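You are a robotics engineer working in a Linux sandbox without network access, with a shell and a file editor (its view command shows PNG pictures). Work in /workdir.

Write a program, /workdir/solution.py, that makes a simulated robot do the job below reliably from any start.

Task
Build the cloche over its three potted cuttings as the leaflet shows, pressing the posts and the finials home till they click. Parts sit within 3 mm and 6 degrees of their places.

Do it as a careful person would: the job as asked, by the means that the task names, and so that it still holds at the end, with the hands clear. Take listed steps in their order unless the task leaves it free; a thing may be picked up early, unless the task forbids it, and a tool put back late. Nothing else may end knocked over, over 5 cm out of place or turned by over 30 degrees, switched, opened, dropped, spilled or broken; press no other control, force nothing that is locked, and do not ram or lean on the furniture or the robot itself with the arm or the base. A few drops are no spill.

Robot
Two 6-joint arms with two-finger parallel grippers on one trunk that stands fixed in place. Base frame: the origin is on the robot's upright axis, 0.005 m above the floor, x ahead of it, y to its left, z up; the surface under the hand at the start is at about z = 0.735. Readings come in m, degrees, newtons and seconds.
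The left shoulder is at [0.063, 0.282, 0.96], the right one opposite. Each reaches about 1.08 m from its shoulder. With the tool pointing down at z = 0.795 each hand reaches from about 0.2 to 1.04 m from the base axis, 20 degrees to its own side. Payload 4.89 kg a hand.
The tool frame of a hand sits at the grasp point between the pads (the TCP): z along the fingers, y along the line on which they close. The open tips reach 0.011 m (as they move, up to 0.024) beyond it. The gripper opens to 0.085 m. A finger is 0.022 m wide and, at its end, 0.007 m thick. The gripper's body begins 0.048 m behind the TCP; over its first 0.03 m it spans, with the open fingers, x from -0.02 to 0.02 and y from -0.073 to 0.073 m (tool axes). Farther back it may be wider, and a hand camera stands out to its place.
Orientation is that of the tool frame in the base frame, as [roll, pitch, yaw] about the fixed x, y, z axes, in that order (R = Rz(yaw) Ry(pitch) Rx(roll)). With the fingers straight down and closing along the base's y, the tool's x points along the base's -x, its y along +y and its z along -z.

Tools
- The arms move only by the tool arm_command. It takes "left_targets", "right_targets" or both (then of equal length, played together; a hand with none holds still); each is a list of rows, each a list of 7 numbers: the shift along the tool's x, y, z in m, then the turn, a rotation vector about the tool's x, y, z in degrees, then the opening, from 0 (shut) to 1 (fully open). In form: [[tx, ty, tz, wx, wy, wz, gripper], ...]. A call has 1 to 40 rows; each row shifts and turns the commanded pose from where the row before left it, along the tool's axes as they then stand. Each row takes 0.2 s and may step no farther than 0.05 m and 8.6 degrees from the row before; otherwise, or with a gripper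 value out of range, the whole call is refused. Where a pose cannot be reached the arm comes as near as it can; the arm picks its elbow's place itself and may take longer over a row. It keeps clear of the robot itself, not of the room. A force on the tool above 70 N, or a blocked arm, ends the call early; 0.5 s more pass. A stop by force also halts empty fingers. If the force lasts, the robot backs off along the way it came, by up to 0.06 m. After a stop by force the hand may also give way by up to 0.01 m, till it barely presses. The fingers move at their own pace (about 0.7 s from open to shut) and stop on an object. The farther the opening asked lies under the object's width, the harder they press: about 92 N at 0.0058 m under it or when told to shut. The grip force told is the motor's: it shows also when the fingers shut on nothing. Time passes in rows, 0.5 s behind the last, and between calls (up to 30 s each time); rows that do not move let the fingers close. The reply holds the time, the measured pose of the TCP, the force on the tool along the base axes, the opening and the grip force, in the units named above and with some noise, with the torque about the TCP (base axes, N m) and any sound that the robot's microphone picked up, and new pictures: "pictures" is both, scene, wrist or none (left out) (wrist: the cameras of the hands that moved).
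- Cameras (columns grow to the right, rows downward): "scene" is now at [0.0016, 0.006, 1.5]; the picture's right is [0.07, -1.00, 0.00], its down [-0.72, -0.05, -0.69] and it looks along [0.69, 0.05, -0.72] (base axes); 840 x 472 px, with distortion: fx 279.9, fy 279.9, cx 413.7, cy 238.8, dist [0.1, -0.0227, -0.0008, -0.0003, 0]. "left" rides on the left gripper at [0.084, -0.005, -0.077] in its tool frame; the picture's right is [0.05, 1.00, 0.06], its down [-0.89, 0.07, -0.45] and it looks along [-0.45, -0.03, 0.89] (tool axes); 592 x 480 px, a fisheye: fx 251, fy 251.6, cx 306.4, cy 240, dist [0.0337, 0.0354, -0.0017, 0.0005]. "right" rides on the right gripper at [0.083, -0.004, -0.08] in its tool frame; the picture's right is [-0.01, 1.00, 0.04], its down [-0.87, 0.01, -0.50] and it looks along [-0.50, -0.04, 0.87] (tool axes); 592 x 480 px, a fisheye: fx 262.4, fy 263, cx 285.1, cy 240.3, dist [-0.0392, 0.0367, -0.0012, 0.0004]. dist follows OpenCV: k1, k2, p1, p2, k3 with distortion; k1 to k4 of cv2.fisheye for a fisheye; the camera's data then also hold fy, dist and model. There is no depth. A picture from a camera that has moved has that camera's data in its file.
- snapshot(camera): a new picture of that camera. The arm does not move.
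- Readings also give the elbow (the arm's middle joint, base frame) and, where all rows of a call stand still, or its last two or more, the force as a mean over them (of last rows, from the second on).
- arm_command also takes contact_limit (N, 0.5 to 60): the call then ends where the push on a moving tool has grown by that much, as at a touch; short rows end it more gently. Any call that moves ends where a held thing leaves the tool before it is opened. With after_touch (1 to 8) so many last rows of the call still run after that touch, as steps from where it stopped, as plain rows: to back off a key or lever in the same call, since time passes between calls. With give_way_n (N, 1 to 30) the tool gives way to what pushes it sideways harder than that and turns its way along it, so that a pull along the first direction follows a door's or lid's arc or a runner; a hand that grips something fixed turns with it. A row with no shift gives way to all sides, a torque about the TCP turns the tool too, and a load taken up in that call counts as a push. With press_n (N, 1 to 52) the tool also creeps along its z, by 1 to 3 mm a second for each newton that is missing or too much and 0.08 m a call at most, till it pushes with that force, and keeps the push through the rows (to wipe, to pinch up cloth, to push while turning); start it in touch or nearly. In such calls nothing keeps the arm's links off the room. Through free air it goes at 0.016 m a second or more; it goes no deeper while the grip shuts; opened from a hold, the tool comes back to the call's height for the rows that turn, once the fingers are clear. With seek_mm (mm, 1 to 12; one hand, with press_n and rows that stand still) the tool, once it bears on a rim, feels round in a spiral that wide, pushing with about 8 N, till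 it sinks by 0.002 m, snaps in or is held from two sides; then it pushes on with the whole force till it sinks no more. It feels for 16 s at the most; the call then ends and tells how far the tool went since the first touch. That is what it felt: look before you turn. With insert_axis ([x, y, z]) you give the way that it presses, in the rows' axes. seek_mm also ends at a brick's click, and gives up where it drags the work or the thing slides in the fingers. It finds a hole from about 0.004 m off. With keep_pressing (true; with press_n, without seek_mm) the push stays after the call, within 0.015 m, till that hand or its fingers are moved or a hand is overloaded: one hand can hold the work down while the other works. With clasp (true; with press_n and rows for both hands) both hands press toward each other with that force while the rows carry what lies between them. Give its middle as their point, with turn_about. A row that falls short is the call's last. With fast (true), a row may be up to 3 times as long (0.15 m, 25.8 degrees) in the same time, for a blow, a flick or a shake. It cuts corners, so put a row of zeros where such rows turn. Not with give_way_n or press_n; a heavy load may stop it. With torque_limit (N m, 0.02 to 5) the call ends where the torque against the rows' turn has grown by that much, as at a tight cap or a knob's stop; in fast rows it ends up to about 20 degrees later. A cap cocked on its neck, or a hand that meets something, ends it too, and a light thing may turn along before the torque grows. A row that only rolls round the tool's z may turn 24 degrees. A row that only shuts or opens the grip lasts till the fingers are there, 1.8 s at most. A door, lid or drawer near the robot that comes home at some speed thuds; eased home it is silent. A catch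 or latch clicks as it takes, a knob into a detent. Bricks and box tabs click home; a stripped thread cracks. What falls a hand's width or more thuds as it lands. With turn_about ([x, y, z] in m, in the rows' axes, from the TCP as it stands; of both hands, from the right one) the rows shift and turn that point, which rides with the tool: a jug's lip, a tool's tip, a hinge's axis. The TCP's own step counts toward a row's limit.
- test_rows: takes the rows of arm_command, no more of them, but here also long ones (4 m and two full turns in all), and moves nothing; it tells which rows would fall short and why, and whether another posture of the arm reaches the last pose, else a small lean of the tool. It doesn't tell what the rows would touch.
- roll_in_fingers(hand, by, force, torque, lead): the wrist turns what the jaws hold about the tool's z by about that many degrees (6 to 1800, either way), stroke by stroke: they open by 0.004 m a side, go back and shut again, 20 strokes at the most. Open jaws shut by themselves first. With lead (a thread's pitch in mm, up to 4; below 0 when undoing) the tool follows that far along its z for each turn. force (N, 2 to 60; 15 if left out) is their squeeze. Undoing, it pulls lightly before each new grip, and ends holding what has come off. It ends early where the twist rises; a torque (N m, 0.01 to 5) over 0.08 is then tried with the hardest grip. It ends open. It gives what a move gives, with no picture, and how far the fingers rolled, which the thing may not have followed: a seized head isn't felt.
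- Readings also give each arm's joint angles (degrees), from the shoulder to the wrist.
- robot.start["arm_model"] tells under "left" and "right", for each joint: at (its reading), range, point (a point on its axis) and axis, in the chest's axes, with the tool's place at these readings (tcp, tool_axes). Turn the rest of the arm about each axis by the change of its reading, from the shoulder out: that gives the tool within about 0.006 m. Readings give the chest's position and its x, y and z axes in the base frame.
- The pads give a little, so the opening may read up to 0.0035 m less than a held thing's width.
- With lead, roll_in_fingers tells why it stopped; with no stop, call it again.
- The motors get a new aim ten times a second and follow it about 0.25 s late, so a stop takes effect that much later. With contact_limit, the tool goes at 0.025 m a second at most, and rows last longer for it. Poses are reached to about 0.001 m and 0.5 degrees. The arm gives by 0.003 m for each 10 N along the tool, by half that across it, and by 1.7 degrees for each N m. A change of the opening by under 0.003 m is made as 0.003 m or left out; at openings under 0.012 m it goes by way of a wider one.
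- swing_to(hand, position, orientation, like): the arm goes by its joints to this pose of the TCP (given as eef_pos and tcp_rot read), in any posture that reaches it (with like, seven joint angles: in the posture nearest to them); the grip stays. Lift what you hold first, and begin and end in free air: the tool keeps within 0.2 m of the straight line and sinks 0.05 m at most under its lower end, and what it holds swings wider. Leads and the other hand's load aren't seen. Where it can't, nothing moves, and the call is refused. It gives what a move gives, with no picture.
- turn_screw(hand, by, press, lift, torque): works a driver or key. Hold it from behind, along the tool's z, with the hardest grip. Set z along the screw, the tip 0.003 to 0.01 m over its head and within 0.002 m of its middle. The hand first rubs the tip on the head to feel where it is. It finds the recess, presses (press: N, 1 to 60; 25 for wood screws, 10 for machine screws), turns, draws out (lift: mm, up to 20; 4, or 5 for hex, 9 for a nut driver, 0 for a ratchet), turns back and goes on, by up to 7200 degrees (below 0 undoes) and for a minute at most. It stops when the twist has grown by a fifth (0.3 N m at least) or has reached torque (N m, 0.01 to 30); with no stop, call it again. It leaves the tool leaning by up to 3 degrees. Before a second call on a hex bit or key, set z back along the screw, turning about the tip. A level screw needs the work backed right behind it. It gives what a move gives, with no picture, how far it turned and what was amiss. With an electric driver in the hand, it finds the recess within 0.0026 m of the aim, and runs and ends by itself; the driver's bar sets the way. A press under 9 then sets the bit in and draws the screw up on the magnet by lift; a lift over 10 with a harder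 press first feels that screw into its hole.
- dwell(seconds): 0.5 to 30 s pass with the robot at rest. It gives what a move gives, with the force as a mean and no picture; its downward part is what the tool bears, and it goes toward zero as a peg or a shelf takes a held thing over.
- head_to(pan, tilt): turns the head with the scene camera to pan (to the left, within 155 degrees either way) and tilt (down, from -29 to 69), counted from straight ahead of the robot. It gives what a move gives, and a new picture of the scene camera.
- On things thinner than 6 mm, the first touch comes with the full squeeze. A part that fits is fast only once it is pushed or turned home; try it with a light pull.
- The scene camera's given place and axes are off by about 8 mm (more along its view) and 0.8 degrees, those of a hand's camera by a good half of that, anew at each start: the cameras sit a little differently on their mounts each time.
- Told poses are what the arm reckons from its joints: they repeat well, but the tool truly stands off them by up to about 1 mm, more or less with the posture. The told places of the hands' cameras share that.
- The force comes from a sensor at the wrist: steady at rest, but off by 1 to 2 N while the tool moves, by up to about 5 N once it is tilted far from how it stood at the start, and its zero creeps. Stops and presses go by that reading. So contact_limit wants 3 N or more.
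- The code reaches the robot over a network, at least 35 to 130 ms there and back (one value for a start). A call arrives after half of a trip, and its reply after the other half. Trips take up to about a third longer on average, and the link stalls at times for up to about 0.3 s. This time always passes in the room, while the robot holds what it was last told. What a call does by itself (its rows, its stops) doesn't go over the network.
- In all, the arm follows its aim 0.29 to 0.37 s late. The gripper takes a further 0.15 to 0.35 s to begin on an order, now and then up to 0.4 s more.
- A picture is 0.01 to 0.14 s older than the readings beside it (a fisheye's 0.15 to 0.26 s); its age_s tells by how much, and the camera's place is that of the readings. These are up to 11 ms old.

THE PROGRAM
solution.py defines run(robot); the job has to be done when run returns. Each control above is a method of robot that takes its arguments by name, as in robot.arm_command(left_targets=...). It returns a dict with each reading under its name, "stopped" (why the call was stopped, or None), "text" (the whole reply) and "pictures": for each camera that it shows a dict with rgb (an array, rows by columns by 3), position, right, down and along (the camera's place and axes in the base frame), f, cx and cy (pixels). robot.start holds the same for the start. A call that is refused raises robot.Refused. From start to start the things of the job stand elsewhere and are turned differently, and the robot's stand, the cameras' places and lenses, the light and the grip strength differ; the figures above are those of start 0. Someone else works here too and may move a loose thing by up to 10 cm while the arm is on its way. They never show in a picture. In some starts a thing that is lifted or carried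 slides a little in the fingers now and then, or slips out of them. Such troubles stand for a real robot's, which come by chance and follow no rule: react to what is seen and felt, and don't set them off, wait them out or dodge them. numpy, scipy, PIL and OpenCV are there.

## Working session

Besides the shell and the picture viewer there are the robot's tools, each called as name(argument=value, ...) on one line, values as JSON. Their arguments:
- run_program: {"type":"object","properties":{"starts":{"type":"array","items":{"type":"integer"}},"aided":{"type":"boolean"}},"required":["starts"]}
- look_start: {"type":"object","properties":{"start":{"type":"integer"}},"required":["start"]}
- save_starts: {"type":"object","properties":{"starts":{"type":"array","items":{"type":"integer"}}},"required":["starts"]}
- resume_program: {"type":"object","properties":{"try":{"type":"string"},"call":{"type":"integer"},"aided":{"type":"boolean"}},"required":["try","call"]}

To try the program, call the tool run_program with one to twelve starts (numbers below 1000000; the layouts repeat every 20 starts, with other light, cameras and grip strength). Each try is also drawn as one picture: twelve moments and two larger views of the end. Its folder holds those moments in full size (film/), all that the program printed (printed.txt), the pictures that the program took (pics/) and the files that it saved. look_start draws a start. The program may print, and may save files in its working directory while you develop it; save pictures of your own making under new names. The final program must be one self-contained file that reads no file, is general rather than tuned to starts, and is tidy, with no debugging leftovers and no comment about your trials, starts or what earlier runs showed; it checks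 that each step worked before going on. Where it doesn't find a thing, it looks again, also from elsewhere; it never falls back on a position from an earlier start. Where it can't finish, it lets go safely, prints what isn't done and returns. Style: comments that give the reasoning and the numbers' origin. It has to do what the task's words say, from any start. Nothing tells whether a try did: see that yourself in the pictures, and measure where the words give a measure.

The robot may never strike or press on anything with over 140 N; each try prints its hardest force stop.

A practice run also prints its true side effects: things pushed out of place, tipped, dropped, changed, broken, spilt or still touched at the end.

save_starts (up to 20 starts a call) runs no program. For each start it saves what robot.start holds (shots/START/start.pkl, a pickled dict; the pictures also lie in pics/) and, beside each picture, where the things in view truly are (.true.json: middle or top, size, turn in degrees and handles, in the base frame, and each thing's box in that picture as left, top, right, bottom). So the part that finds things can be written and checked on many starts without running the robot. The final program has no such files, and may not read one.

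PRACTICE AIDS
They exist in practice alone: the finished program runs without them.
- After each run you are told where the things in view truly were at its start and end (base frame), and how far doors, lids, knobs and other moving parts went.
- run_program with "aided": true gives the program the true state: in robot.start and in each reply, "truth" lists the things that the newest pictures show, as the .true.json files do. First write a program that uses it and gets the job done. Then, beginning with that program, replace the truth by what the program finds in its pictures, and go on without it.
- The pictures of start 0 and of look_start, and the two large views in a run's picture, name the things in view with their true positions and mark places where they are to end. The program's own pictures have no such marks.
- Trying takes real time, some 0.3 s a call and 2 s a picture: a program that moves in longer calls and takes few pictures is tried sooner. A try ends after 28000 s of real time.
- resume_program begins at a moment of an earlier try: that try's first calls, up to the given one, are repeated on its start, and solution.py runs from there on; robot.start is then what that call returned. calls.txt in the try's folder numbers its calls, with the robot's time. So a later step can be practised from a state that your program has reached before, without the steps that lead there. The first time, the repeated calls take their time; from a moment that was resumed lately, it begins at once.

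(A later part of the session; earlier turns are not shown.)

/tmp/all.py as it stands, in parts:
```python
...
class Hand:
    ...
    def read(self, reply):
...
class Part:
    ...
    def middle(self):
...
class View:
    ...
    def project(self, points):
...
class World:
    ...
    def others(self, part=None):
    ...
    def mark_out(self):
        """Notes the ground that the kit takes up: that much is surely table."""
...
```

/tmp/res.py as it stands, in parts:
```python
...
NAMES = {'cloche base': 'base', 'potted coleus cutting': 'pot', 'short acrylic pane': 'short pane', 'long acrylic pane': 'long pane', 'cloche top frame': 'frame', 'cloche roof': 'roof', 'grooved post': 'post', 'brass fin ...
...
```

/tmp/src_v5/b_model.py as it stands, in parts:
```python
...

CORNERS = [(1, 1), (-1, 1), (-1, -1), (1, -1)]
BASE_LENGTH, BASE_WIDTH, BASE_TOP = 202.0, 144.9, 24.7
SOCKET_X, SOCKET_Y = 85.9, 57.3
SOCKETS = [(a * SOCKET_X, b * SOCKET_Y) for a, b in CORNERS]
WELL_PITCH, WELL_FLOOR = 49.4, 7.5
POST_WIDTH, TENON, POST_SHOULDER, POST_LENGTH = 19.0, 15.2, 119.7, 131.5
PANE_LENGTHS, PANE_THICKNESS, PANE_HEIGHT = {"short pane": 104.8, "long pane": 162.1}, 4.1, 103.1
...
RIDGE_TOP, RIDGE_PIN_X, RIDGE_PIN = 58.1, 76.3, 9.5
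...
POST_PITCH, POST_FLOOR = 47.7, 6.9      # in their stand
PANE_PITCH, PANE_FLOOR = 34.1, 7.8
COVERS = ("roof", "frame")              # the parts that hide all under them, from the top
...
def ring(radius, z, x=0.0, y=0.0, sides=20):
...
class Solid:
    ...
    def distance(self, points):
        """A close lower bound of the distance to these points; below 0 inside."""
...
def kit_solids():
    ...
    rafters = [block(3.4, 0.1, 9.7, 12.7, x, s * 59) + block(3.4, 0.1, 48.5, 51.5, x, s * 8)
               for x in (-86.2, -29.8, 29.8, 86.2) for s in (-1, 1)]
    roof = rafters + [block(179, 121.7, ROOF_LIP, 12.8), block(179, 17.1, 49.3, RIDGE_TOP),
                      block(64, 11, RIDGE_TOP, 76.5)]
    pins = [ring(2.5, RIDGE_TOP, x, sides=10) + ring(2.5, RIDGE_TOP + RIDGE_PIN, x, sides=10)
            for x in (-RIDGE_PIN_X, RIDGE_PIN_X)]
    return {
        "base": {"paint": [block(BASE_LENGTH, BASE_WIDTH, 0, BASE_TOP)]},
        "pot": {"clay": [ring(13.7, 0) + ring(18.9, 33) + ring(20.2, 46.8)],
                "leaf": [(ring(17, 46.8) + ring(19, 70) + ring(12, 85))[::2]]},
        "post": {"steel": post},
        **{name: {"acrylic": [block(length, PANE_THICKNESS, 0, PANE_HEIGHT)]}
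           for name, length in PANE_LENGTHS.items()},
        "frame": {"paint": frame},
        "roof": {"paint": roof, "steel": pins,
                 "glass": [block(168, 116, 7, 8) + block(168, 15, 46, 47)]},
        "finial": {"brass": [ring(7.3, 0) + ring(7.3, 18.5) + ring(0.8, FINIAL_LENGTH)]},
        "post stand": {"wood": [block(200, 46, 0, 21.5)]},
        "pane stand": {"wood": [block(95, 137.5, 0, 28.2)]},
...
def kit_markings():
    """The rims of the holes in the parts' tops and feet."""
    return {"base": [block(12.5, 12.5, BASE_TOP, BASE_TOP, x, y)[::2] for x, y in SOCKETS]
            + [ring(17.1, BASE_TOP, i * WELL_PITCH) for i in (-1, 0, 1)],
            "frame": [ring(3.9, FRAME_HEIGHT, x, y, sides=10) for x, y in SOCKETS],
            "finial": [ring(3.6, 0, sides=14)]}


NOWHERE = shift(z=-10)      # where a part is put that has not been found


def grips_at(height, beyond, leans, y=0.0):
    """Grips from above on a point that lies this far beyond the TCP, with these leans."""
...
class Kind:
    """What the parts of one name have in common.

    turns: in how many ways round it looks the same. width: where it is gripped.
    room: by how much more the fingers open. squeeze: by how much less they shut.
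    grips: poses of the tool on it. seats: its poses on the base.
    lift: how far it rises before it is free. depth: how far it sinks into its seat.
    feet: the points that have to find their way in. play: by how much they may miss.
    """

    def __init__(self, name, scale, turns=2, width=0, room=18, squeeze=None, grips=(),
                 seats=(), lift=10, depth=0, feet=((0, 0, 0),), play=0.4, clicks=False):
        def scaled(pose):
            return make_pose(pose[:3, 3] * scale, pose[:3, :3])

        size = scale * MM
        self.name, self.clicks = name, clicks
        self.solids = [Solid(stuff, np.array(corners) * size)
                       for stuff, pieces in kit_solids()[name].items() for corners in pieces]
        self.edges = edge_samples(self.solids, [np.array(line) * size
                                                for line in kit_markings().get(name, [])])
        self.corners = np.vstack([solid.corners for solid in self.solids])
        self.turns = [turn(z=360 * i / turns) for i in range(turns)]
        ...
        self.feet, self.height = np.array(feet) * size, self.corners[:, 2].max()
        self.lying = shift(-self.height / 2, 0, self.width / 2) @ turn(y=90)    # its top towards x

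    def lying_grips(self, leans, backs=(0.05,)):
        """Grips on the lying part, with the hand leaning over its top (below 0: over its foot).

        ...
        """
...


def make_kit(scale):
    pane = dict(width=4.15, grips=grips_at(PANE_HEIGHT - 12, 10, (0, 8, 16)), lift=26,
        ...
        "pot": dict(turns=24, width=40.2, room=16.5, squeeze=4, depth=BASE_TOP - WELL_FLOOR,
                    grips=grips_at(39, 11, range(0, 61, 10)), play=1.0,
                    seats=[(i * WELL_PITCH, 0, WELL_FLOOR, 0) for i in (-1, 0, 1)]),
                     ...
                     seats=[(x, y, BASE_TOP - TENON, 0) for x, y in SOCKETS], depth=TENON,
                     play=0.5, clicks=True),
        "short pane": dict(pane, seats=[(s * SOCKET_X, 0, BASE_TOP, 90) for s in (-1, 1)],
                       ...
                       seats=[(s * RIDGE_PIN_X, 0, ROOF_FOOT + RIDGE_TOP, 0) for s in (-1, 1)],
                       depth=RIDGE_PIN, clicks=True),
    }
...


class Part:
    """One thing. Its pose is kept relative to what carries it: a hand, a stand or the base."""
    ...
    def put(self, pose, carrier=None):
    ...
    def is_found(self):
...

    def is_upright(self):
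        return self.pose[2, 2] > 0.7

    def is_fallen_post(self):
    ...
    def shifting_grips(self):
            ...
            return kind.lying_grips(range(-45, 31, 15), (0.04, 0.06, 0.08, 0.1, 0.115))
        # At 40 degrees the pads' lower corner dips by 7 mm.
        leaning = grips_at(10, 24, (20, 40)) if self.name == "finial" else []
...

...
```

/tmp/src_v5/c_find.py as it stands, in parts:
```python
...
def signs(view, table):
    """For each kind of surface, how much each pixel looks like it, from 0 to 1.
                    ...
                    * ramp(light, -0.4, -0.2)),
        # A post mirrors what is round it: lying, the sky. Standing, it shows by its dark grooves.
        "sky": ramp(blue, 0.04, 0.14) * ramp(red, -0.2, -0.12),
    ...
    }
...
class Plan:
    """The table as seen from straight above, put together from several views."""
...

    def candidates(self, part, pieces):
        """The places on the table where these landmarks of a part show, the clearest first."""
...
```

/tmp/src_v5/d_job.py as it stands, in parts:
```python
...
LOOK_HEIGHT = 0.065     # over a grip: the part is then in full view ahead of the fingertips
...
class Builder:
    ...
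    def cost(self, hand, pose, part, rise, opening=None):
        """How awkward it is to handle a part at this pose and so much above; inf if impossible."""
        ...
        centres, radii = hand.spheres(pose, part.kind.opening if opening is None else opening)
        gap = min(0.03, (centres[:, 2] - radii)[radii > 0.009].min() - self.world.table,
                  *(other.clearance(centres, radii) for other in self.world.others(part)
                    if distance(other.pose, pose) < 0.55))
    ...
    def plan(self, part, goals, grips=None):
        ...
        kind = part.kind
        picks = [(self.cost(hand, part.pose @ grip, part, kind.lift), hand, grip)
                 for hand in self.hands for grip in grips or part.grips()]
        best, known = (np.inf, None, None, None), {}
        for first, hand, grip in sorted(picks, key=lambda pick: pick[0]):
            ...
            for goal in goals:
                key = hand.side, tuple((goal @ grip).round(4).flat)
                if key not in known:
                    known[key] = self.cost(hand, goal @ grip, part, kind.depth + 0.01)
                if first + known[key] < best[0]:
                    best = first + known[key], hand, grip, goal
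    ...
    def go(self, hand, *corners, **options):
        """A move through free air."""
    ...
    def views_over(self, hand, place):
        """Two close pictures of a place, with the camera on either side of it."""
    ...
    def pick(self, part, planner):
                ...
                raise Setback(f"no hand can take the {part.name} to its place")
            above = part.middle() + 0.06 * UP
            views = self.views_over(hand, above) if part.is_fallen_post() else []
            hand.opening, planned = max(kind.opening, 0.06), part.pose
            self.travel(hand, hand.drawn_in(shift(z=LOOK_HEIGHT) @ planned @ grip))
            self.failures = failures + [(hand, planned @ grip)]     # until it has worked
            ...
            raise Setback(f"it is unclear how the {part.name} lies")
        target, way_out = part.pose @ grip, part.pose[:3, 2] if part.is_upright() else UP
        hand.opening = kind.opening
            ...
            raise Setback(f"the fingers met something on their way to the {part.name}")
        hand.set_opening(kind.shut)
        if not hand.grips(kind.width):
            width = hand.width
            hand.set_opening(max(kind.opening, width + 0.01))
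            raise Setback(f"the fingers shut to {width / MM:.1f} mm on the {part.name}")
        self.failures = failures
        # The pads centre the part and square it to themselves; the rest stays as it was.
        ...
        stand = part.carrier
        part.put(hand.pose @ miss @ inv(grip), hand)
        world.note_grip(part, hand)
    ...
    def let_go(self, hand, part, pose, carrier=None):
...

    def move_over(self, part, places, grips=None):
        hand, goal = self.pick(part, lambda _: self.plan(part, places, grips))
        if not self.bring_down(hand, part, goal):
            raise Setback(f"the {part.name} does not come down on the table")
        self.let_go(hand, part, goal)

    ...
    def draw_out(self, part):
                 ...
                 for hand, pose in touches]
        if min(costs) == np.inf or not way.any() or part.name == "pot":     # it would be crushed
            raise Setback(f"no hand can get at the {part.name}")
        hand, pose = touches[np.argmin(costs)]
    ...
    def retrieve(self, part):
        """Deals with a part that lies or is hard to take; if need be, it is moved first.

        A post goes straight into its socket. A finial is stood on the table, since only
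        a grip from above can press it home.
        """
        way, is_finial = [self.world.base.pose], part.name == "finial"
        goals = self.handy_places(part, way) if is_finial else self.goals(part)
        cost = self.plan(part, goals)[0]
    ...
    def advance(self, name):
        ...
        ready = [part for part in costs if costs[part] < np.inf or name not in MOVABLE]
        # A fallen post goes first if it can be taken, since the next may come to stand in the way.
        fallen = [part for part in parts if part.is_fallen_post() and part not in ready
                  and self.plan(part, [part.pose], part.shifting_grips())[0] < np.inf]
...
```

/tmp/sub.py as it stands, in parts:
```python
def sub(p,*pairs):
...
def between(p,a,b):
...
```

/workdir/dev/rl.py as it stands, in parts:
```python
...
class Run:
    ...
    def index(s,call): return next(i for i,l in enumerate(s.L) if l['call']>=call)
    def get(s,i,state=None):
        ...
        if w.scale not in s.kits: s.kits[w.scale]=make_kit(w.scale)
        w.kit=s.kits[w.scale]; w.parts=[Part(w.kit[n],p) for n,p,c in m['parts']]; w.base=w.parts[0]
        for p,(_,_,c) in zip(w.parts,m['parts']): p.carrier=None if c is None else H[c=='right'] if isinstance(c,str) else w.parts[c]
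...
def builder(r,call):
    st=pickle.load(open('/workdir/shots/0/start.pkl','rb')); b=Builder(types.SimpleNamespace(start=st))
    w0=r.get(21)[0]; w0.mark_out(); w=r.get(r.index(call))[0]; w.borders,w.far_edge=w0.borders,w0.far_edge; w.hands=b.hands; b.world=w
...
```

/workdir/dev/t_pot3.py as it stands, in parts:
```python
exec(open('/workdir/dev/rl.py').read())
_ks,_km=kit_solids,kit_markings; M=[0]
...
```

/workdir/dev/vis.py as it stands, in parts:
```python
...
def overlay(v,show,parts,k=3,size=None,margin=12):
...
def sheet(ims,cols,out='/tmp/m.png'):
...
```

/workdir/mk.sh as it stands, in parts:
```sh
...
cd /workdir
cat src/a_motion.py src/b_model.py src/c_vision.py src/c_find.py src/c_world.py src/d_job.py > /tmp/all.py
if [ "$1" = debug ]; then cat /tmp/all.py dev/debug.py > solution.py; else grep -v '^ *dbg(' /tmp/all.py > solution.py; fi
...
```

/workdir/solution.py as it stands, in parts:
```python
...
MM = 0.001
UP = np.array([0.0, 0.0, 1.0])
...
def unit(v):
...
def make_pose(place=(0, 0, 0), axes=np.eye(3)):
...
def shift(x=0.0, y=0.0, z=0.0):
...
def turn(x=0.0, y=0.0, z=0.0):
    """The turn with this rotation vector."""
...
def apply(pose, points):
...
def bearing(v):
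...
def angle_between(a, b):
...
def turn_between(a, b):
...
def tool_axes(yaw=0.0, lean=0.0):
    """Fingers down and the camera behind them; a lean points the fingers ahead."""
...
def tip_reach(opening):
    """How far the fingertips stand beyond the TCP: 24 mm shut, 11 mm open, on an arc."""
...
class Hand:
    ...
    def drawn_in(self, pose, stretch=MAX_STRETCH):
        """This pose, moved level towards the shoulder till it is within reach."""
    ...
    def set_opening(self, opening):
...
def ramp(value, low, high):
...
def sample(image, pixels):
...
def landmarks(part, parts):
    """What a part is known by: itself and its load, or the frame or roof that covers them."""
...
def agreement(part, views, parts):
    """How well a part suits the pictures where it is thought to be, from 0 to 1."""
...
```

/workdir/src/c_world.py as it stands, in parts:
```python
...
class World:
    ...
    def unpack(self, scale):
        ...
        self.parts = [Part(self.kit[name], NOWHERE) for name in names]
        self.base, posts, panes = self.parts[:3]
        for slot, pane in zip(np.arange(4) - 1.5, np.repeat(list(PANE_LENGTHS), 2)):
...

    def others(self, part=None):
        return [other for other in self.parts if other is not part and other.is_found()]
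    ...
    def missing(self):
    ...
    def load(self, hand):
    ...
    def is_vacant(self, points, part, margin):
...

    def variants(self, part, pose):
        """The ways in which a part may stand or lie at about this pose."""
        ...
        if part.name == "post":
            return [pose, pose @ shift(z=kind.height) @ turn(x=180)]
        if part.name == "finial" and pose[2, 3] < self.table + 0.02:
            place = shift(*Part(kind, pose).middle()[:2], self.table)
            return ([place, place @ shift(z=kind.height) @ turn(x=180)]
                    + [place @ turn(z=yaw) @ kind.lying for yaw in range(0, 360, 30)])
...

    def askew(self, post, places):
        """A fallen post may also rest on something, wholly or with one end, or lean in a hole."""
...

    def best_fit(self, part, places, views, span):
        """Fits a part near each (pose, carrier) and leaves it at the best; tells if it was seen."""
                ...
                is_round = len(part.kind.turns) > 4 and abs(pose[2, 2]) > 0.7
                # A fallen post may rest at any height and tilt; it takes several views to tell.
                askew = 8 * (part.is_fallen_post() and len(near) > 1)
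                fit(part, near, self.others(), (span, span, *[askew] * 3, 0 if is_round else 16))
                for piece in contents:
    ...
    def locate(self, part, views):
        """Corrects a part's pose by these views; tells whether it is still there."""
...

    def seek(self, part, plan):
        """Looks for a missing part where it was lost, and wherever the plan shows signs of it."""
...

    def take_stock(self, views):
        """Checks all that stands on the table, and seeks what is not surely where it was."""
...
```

```bash
cd /workdir && export OMP_NUM_THREADS=1 && rm -rf /tmp/src_v5b && cp -r src /tmp/src_v5b && sed -n '/^def signs/,/"paint": ramp/p' src/c_find.py && cat > dev/panes.py <<'E'
exec(open('/workdir/dev/rl.py').read())
CASES=[('201',248),('202',239),('203',236),('205',218),('208',254),('208',285),('209',314),('213',249),('206',230),('205',270),('206',294)]
def case(s,call,run='036'):
    r=Run(f'{run}_start{s}'); i=r.index(call+1)+1; w,_=r.get(i+7); V=[r.get(j)[1] for j in range(i,i+8)]
    w0=r.get(21)[0]; w0.mark_out(); w.borders,w.far_edge=w0.borders,w0.far_edge
    wp=r.get(i-1)[0]; k=next(k for k,p in enumerate(wp.parts) if p.carrier in wp.hands); p=w.parts[k]
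    wq=r.get(i-3)[0]; q=wq.parts[k]; p.haunts=[(q.pose,None if q.carrier is None else w.parts[wq.parts.index(q.carrier)])]
    T=[t for v in V for t in v.truth if NAMES.get(t['name'])==p.name and all(norm(o.middle()-t['centre'])>.008 for o in w.others(p) if o.name==p.name)]
    return w,V,p,T[0] if T else None
_get=Run.get
def _g(s,i,state=None):
    for l in s.L: l['parts']=[(n0,p,c) for (n,p,c),(n0,_,_) in zip(l['parts'],s.L[0]['parts'])]
    return _get(s,i,state)
Run.get=_g
E
cat > dev/t_pane1.py <<'E'
exec(open('/workdir/dev/panes.py').read())
ims=[];ims2=[]
for s,c in CASES[:8]:
    w,V,p,t=case(s,c); t=t or dict(centre=[.594,.338,.8])
    v=min(V,key=lambda v:norm(v.project(np.array(t['centre']))-[296,170])); c=v.project(np.array(t['centre'])).astype(int).clip(100)
    L=np.log(cv2.GaussianBlur(v.rgb,None,1)+4); red=L[...,0]-L[...,1]; sl=np.s_[c[1]-100:c[1]+100,c[0]-100:c[0]+100]
    red=red[sl]-np.median(red[signs(v,w.table)['table']>.5])
    ims.append(v.rgb[sl].astype(np.uint8)); ims2.append(cv2.applyColorMap((128+red*128/.25).clip(0,255).astype(np.uint8),cv2.COLORMAP_JET)[...,::-1])
sheet(ims+ims2,8)
E
python dev/t_pane1.py
```

```text
def signs(view, table):
    """For each kind of surface, how much each pixel looks like it, from 0 to 1.

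    Colours are taken as logarithms against the table's, which cancels the light's and the
    camera's cast. So measured, red over green is -0.25 for the paint and the panes' edges,
    0.15 for brass and 0.6 for clay and leaves. Blue over green is -0.65 for brass in good
    light and -0.2 in glare.
    """
    logs = np.log(cv2.GaussianBlur(view.rgb, (0, 0), 0.7) + 4)
    middle = plan_points(table, 8)[15:-15, 12:-14].reshape(-1, 3)
    middle = middle[view.shows(middle)]
    if len(middle):
        logs -= np.median(sample(logs, view.project(middle)[None])[0], 0)
    red, light, blue = logs[..., 0] - logs[..., 1], logs[..., 1], logs[..., 2] - logs[..., 1]
    disc = cv2.getStructuringElement(cv2.MORPH_ELLIPSE, (9, 9))
    # Upright edges all run towards the pixel that lies straight below the camera.
    rows, columns = np.indices(light.shape)
    outward = unit(np.dstack([columns, rows]) - view.project(view.pose[:3, 3] - UP))
    across, down = cv2.Scharr(light, -1, 1, 0) / 32, cv2.Scharr(light, -1, 0, 1) / 32
    upright = (abs(across * outward[..., 1] - down * outward[..., 0])
               - 2 * abs(across * outward[..., 0] + down * outward[..., 1])).astype(np.float32)
    return {
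        "table": (ramp(abs(red), 0.15, 0.08) * ramp(abs(blue), 0.2, 0.12)
                  * ramp(light, -0.45, -0.25)),
        "paint": ramp(red, -0.08, -0.2),
```

View /tmp/m.png

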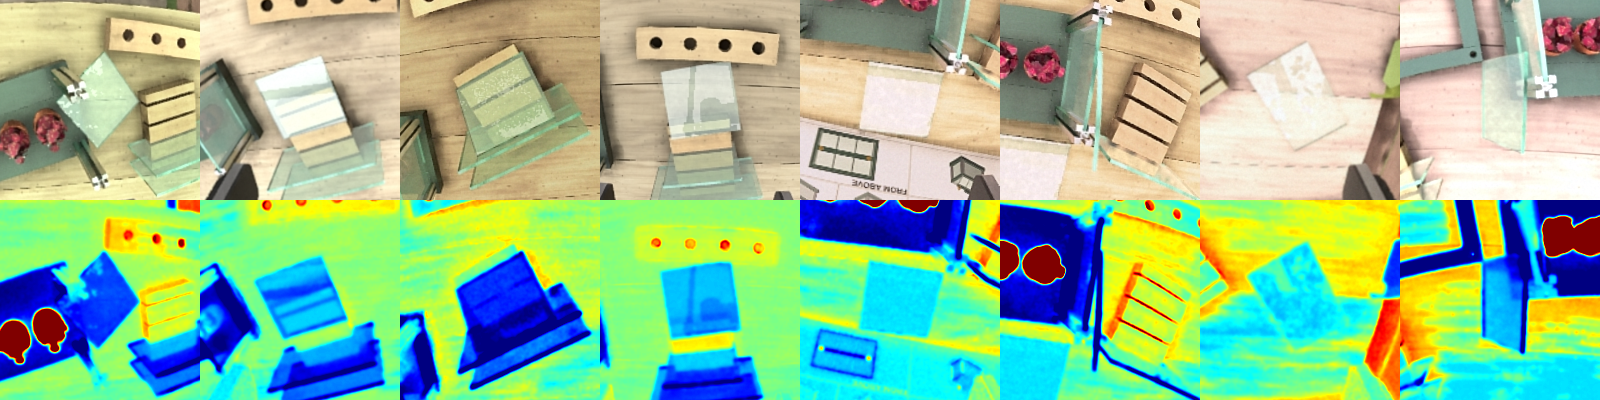

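```bash
cd /workdir && cat > dev/e6.py <<'E'
exec(open('/workdir/dev/sub.py').read())
sub('src/b_model.py',
('''        "pot": {"clay": [ring(13.7, 0) + ring(18.9, 33) + ring(20.2, 46.8)],
                "leaf": [(ring(17, 46.8) + ring(19, 70) + ring(12, 85))[::2]]},
''','''        "pot": {"clay": [ring(13.7, 0) + ring(18.4, 32.5), ring(20.2, 32.5) + ring(20.2, POT_RIM)],
                "leaf": [(ring(17, POT_RIM) + ring(19, 70) + ring(12, 85))[::2]]},
'''),
('WELL_PITCH, WELL_FLOOR = 49.4, 7.5','WELL_PITCH, WELL_FLOOR, POT_RIM = 49.4, 7.5, 46.2'),
('''            "frame": [ring(3.9,''','''            "pot": [ring(18.3, POT_RIM)],
            "frame": [ring(3.9,'''),
('''    grips: poses of the tool on it. seats: its poses on the base.
''','''    grips: poses of the tool on it. seats: its poses on the base.
    holds: how near to its foot the pads may come when it lies, the best first.
'''),
('''                 seats=(), lift=10, depth=0, feet=((0, 0, 0),), play=0.4, clicks=False):''',
 '''                 seats=(), holds=(), lift=10, depth=0, feet=((0, 0, 0),), play=0.4, clicks=False):'''),
('''        self.name, self.clicks = name, clicks
''','''        self.name, self.clicks, self.holds = name, clicks, np.multiply(holds, size)
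'''),
(between('src/b_model.py','    def lying_grips','def make_kit'),'''    def lying_grips(self, leans, anywhere=False):
        """Grips on the lying part, with the hand leaning over its top (below 0: over its foot).

        The lower corner of the 22 mm wide pads is 2 mm off the table.
        """
        grips = []
        for start in self.holds if anywhere else self.holds[:1]:
            for lean in leans:
                along, rise, _ = 0.011 * abs(turn(z=lean)[:3, 0])
                tips = shift(self.width / 2 - 2 * MM - rise, 0, start + along + 6 * MM * (lean < 0))
                grips += [tips @ turn(y=-90) @ tool_axes(0, -lean) @ shift(z=-tip_reach(0))
                          @ turn(z=yaw) for yaw in (0, 180)]
        return grips

    def edge_grips(self):
        """Grips on a pane's sides and corners. Where it lies low, the fingers come aslant to it."""
        half = self.solids[0].half - BITE / 2
        return [shift(a * half[0], 0, self.height / 2 + b * half[2])
                @ tool_axes(0, lean - bearing([b, a])) @ turn(z=yaw) @ turn(x=slant) @ inv(PINCH)
                for a, b in CORNERS + [(0, 1), (1, 0), (0, -1), (-1, 0)] for lean in (-30, 0, 30)
                for yaw in (0, 180) for slant in range(-45, 46, 15)]

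    def squared(self, grip):
        """What becomes of a grip as the pads turn a pane to lie flat between them."""
        if self.name not in PANE_LENGTHS:
            return grip
        return grip @ PINCH @ turn(x=np.degrees(np.arctan(grip[1, 2] / grip[1, 1]))) @ inv(PINCH)


'''),
('''NOWHERE = shift(z=-10)      # where a part is put that has not been found
''','''NOWHERE = shift(z=-10)      # where a part is put that has not been found
BITE = 0.018                # how far the fingers reach over a fallen pane's edge
PINCH = shift(z=tip_reach(0) - BITE / 2)    # the middle of that, on the tool
'''),
('''range(0, 61, 10)), play=1.0,''','''range(0, 61, 10)), holds=[22], play=1.0,'''),
('''                     play=0.5, clicks=True),''','''                     holds=[81, 91, 71, 51, 31, 16], play=0.5, clicks=True),'''),
('''depth=RIDGE_PIN, clicks=True),''','''holds=[2], depth=RIDGE_PIN, clicks=True),'''),
(between('src/b_model.py','    def is_upright','        # At 40 degrees'),'''    def is_astray(self):
        """Whether it may rest at any height and tilt; a finial is too small to tell that."""
        return bool(self.haunts) and self.carrier is None and self.name != "finial"

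    def is_fallen_pane(self):
        return self.name in PANE_LENGTHS and self.carrier is None

    def is_upright(self):
        return self.pose[2, 2] > 0.7 and not self.is_fallen_pane()

    def grips(self):
        """The grips by which it can be set upright."""
        if self.is_fallen_pane():
            return [grip for grip in self.kind.edge_grips() if self.way_off(grip)[2] > 0.5]
        return self.kind.grips if self.is_upright() else self.kind.lying_grips((30, 45, 60))

    def way_off(self, grip):
        """The direction from which the fingers come to this grip, and in which it is lifted."""
        if self.is_fallen_pane():
            return -(self.pose @ grip)[:3, 2]
        return self.pose[:3, 2] if self.is_upright() else UP

    def shifting_grips(self):
        """The grips by which it can be put elsewhere as it stands or lies, even from a corner."""
        kind = self.kind
        if not self.is_upright():
            return kind.lying_grips(range(-45, 31, 15), anywhere=True) or self.grips()
'''))

sub('src/c_find.py',
('''        # A post mirrors what''','''        "tint": ramp(red, -0.02, -0.09) * ramp(light, -0.7, -0.4),     # seen through a pane
        # A post mirrors what'''),
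('''    def candidates(self, part, pieces):''','''    def unexplained_tint(self, parts):
        """For each view: 1 where the table is tinted, -1 where it is bare, 0 behind these parts."""
        for view, found in zip(self.views, self.signs):
            tint = found["tint"] - (1 - found["tint"]) * found["table"]
            for corners in [apply(part.pose, solid.corners) for part in parts
                            for solid in part.kind.solids if solid.stuff != "wood"]:
                pixels = view.project((corners[:, None] + corners).reshape(-1, 3) / 2)
                cv2.fillConvexPoly(tint, cv2.convexHull(np.rint(pixels).astype(np.int32)), 0)
            yield view, cv2.GaussianBlur(tint, (0, 0), 2)

    def fallen_panes(self, pane, parts):
        """Poses at which a pane has the most tint behind it and the least round it.

        The best of many random poses near the kit climb on by ever smaller random steps.
        """
        random, tints = np.random.default_rng(0), list(self.unexplained_tint(parts))
        half, steps = pane.kind.solids[0].half, (-1.12, -0.88, -0.3, 0.3, 0.88, 1.12)
        grid = np.array([(a, 0, b) for a in steps for b in steps])
        weights = np.where(abs(grid).max(1) < 1, 1 / 16, -1 / 20)

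        def score(middles, attitudes):
            axes, total = attitudes.as_matrix(), 0.0
            points = middles[:, None] + grid * half @ axes.transpose(0, 2, 1)
            for view, tint in tints:    # a view counts by how large the pane looks in it
                gaze = middles - view.pose[:3, 3]
                size = abs((unit(gaze) * axes[:, :, 1]).sum(1)) / (0.1 + (gaze ** 2).sum(1))
                total = total + size * (sample(tint, view.project(points)) @ weights)
            return np.where(middles[:, 2] - abs(axes[:, 2]) @ half > self.table - 4 * MM, total, -99)

        ground = np.vstack([part.corners() for part in parts])
        middles = random.uniform(ground.min(0) - 0.05, ground.max(0) + 0.05, (30000, 3))
        attitudes = Rotation.from_quat(random.normal(size=(len(middles), 4)))
        middles[:, 2] = self.table + abs(attitudes.as_matrix()[:, 2]) @ half
        best = np.argsort(-score(middles, attitudes))[:60]
        for spread in np.geomspace(0.02, 0.001, 30):
            tries = np.repeat(best, 40)
            moves = random.normal(0, spread, (2, len(tries), 3))
            moves[:, ::40] = 0
            middles = middles[tries] + moves[0]
            attitudes = Rotation.from_rotvec(moves[1] / half[2]) * attitudes[tries]
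            scores = score(middles, attitudes)
            best = scores.reshape(-1, 40).argmax(1) + np.arange(0, len(tries), 40)
        return [make_pose(middles[i], attitudes[i].as_matrix()) @ shift(z=-half[2])
                for i in best[np.argsort(-scores[best])[:12]]]

    def candidates(self, part, pieces):'''))

sub('src/c_world.py',
(between('src/c_world.py','    def askew','    def best_fit'),'''    def askew(self, part, place):
        """How a fallen part may rest at this place: also on something, wholly or with one end."""
        middle, level, sloping = shift(z=part.kind.height / 2), [place], []
        if part.name == "pot":      # it shows by its leaves, 20 mm from its middle
            level += [place @ turn(z=yaw) @ shift(-0.02) @ part.kind.lying
                      for yaw in range(0, 360, 30)]
        elif part.name in COVERS:
            sloping = [turn(10 * a, 7 * b) for a, b in SIDES]
        elif place[2, 2] < 0.7:
            sloping = [turn(y=-12), turn(y=12)]
        return (level + [shift(z=0.023) @ pose for pose in level]
                + [shift(z=0.013) @ place @ middle @ slope @ inv(middle) for slope in sloping])

'''),
('''                # A fallen post may rest at any height and tilt; it takes several views to tell.
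                askew = 8 * (part.is_fallen_post() and len(near) > 1)
''','''                askew = 8 * (part.is_astray() and len(near) > 1)    # one view does not tell that
'''),
(between('src/c_world.py','    def seek','    def take_stock'),'''    def guesses(self, part, plan):
        """Where a missing part may be, as groups of (pose, carrier); the likeliest group first."""
        if part.name in PANE_LENGTHS:
            yield part.haunts + [(slot, self.pane_stand) for slot in self.slots()]
            yield [(pose, None) for pose in plan.fallen_panes(part, self.others())]
            return
        groups = [self.askew(part, place) if part.is_astray() else [place]
                  for place in plan.candidates(part, landmarks(part, self.parts))
                  if self.has_space(part, place)]
        if part is self.base:
            groups += [[place @ turn(z=180)] for place, in groups]
        if part.name == "post":     # it may lean in a hole
            groups += [[shift(z=0.007) @ pose @ turn(z=way) @ turn(x=16) for way in range(0, 360, 45)]
                       for pose, _ in part.haunts if pose[2, 2] > 0.7]
        # A small outline fits any clutter, so for small parts the clearest colour goes first.
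        for group in groups if groups and part.name in ("pot", "finial") else [sum(groups, [])]:
            yield part.haunts + [(pose, None) for pose in group]

    def seek(self, part, plan):
        """Looks for a missing part where it was lost, and wherever the plan shows signs of it."""
        for group in self.guesses(part, plan):
            places = [place for place in group if self.has_space(part, place[0])]
            if self.best_fit(part, places, plan.views, 9):
                self.locate(part, plan.views)
                break

'''),
('''    def variants(self''','''    def has_space(self, part, pose):
        """Whether the part's middle would be outside all others at this pose."""
        return self.is_vacant([Part(part.kind, pose).middle()], part, 4 * MM)

    def variants(self'''),
(between('src/c_world.py','        self.base, posts, panes','    def others'),'''        self.base, post_stand, self.pane_stand = self.parts[:3]
        for hole, slot, pane in zip(np.arange(4) - 1.5, self.slots(), np.repeat([*PANE_LENGTHS], 2)):
            in_hole = shift(*np.multiply((hole * POST_PITCH, 0, POST_FLOOR), scale * MM))
            self.parts += [Part(self.kit["post"], in_hole, post_stand),
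                           Part(self.kit[pane], inv(NOWHERE) @ slot, self.pane_stand)]

    def slots(self):
        """The poses that panes have in their stand."""
        size = self.scale * MM
        return [self.pane_stand.pose @ shift(0, slot * PANE_PITCH * size, PANE_FLOOR * size)
                for slot in np.arange(4) - 1.5]

'''))
sub('src/b_model.py',('CORNERS + [(0, 1), (1, 0), (0, -1), (-1, 0)]','CORNERS + SIDES'),
('''CORNERS = [(1, 1), (-1, 1), (-1, -1), (1, -1)]
''','''CORNERS, SIDES = [(1, 1), (-1, 1), (-1, -1), (1, -1)], [(1, 0), (0, 1), (-1, 0), (0, -1)]
'''))

sub('src/d_job.py',
('''        gap = min(0.03, (centres[:, 2] - radii)[radii > 0.009].min() - self.world.table,
''','''        heights = centres[:, 2] - radii - self.world.table      # the fingertips may come close
        gap = min(0.03, heights[(radii > 0.009) | (heights < -MM)].min(),
'''),
('''        picks = [(self.cost(hand, part.pose @ grip, part, kind.lift), hand, grip)
''','''        picks = [(self.cost(hand, part.pose @ grip, part, kind.lift)
                  + turn_between(grip, kind.squared(grip)) / 4, hand, grip)
'''),
('''                key = hand.side, tuple((goal @ grip).round(4).flat)
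                if key not in known:
                    known[key] = self.cost(hand, goal @ grip, part, kind.depth + 0.01)
''','''                pose = goal @ kind.squared(grip)
                key = hand.side, tuple(pose.round(4).flat)
                if key not in known:
                    rise = kind.lift if part.is_fallen_pane() else kind.depth + 0.01
                    known[key] = self.cost(hand, pose, part, rise)
'''),
('''            above = part.middle() + 0.06 * UP
            views = self.views_over(hand, above) if part.is_fallen_post() else []
''','''            # In a single view, the edges of a pot's leaves may pass for those of its rim.
            is_tricky = part.is_astray() or part.name == "pot"
            views = self.views_over(hand, part.middle() + 0.06 * UP) if is_tricky else []
'''),
('''hand.drawn_in(shift(z=LOOK_HEIGHT) @ planned @ grip))''','''hand.drawn_in(shift(*LOOK_HEIGHT * part.way_off(grip))
                                            @ planned @ grip))'''),
('''part.pose @ grip, part.pose[:3, 2] if part.is_upright() else UP''','''part.pose @ grip, part.way_off(grip)'''),
('''        hand.set_opening(kind.shut)
        if not hand.grips(kind.width):
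''','''        hand.set_opening(kind.shut)
        if part.is_fallen_pane():       # it can turn between the pads only as it is raised
            target = hand.drawn_in(shift(z=0.08) @ target)
            self.go(hand, target, step=5 * MM)
        if not hand.grips(kind.width):
'''),
('hand.pose @ miss @ inv(grip), hand)','hand.pose @ miss @ inv(kind.squared(grip)), hand)'),
('''    def move_over(self, part, places, grips=None):''','''    def move_over(self, part, places, grips=None, carrier=None):'''),
('''does not come down on the table")
        self.let_go(hand, part, goal)''','''cannot be set down")
        self.let_go(hand, part, goal, carrier)'''),
('''        if min(costs) == np.inf or not way.any() or part.name == "pot":     # it would be crushed
''','''        would_crush = part.name == "pot" and part.is_upright()
        if min(costs) == np.inf or not way.any() or would_crush:
'''),
('''        A post goes straight into its socket. A finial is stood on the table, since only
        a grip from above can press it home.
        """
        way, is_finial = [self.world.base.pose], part.name == "finial"
''','''        A post or a pot goes straight into its seat. A pane is stood in its stand and a finial
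        on the table, since only a grip from above can put them home.
        """
        world = self.world
        if part.is_fallen_pane():
            slots = [slot @ way @ end for slot in world.slots() if world.has_space(part, slot)
                     for way in part.kind.turns for end in (shift(), part.kind.upside_down)]
            return self.move_over(part, slots, carrier=world.pane_stand)
        way, is_finial = [world.base.pose], part.name == "finial"
'''),
('''        # A fallen post goes first''','''        # A fallen part goes first'''),
('if part.is_fallen_post() and part not in ready','if part.is_astray() and part not in ready'))
sub('src/b_model.py',('''# its top towards x
''','''# its top towards x
        self.upside_down = shift(z=self.height) @ turn(x=180)
'''))
sub('src/c_world.py',('pose @ shift(z=kind.height) @ turn(x=180)','pose @ kind.upside_down'),('place @ shift(z=kind.height) @ turn(x=180)','place @ kind.upside_down'))
E
python dev/e6.py && ./mk.sh && cp final_v3.py solution.py; grep -n "is_fallen_post" src/*.py dev/debug.py
cat > dev/t_pane2.py <<'E'
exec(open('/workdir/dev/panes.py').read())
ims=[]; out={}
st=pickle.load(open('/workdir/shots/0/start.pkl','rb')); b=Builder(types.SimpleNamespace(start=st))
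for s,c in CASES:
    w,V,p,t=case(s,c); t0=time.time()
    if (s,c)==('208',285): next(q for q in w.missing() if q is not p).put(out['208',254])
    plan=Plan(V,w.table,w.scale); w.seek(p,plan); out[s,c]=p.pose
    near=sorted(V,key=lambda v:distance(v.tool,p.pose))[:4]
    print(s,c,p.name,'found',p.is_found(),p.carrier and p.carrier.name,round(agreement(p,near,w.others()),2) if p.is_found() else '',p.middle()*1e3,t and (t['centre'],t['tilt']),round(angle_between(p.pose[:3,2],UP)),round(time.time()-t0),flush=True)
    if p.is_found(): ims.append(overlay(near[0],[p],w.others(),size=300,margin=30))
    if p.is_found() and p.carrier is None:
        b.world=w; w.hands=b.hands; t0=time.time()
        def mo(part,places,carrier):
            c,h,g,goal=b.plan(part,places)
            print('    plan',round(c,1),h and (h.side,'slant',round(turn_between(g,p.kind.squared(g))),'lean',round(angle_between((p.pose@g)[:3,2],-UP)),round(angle_between((goal@p.kind.squared(g))[:3,2],-UP)),(g@PINCH)[:3,3]*1e3),round(time.time()-t0))
        b.move_over=mo; b.retrieve(p)
sheet(ims,5)
E
sed -i 's/w.base=w.parts\[0\]$/w.base=w.parts[0]; w.pane_stand=w.parts[2]/' dev/rl.py; export OMP_NUM_THREADS=1; timeout 570 python dev/t_pane2.py
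```

```text
1905 solution.py
201 248 short pane found True None 0.76 [606.44 189.17 745.9 ] ([0.606, 0.189, 0.748], 77) 103 5
    plan 26.8 ('left', 'slant', 45, 'lean', 47, 60, array([-41.91,   0.  ,  50.08])) 0
202 239 short pane found False None  [    0.       0.   -9947.51] ([0.654, 0.279, 0.765], 90) 0 3
203 236 short pane found True None 0.77 [593.93 337.38 800.82] ([0.594, 0.338, 0.8], 46) 45 5
    plan 13.3 ('left', 'slant', 30, 'lean', 15, 0, array([ 0.  ,  0.  , 96.89])) 0
205 218 short pane found True None 0.76 [617.8  363.75 756.7 ] ([0.618, 0.364, 0.758], 110) 69 5
    plan 27.6 ('left', 'slant', 45, 'lean', 35, 45, array([44.74,  0.  , 96.74])) 0
208 254 short pane found True None 0.72 [861.99 109.05 747.23] ([0.86, 0.11, 0.751], 90) 90 5
    plan inf None 0
208 285 long pane found True None 0.47 [942.04 -24.73 832.27] ([0.739, 0.178, 0.827], 90) 90 4
    plan 22.9 ('right', 'slant', 15, 'lean', 57, 30, array([ 0.  ,  0.  , 95.81])) 0
209 314 long pane found False None  [    0.       0.   -9948.82] ([0.937, 0.418, 0.748], 90) 0 5
213 249 short pane found False None  [    0.       0.   -9948.24] ([0.729, -0.027, 0.785], 21) 0 5
206 230 short pane found True pane stand 0.7 [628.76 278.4  799.17] ([0.629, 0.279, 0.8], 0) 0 1
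205 270 long pane found True pane stand 0.73 [737.41 375.66 799.08] ([0.737, 0.376, 0.799], 0) 0 1
206 294 long pane found True pane stand 0.44 [636.71 252.28 799.17] ([0.224, 0.035, 0.048], 90) 0 1
```

```bash
cd /workdir && ls && wc -l src/*.py final_v3.py solution.py && cmp solution.py final_v3.py; cat mk.sh; ls dev
```

```text
__pycache__
dbg.txt
dev
final_v1.py
final_v2.py
final_v3.py
mk.sh
pics
runs
shots
solution.py
src
start0
sum.py
   278 src/a_motion.py
   287 src/b_model.py
   207 src/c_find.py
   270 src/c_vision.py
   230 src/c_world.py
   644 src/d_job.py
  1792 final_v3.py
  1792 solution.py
  5500 total
#!/bin/bash
cd /workdir
cat src/a_motion.py src/b_model.py src/c_vision.py src/c_find.py src/c_world.py src/d_job.py > /tmp/all.py
if [ "$1" = debug ]; then cat /tmp/all.py dev/debug.py > solution.py; else grep -v '^ *dbg(' /tmp/all.py > solution.py; fi
python -m py_compile solution.py && wc -l solution.py
ba.py
ba2.py
debug.py
dims.py
drop.py
drop2.py
drop3.py
drop4.py
drop5.py
drop6.py
e1.py
e2.py
e3.py
e4.py
e5.py
e6.py
lib0.py
m2.py
meas.py
mkres.py
mont.py
panes.py
reach.py
rl.py
showlog.py
src_old
sub.py
sumdrop.sh
sumrun.sh
t_100.py
t_159.py
t_222.py
t_27.py
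t_brass.py
t_cal.py
t_cal2.py
t_cal3.py
t_col.py
t_dir.py
t_dirsum.py
t_end.py
t_end2.py
t_end3.py
t_fin.py
t_fin2.py
t_fit.py
t_fz.py
t_fz2.py
t_leaf.py
t_lean.py
t_lens.py
t_lens2.py
t_map.py
t_moved.py
t_ov.py
t_pane1.py
t_pane2.py
t_pickerr.py
t_pin.py
t_plan.py
t_post.py
t_pot.py
t_pot2.py
t_pot3.py
t_prof.py
t_show.py
t_sizes.py
t_slide.py
t_stock.py
t_survey.py
t_top.py
t_x.py
truthworld.py
vis.py
```

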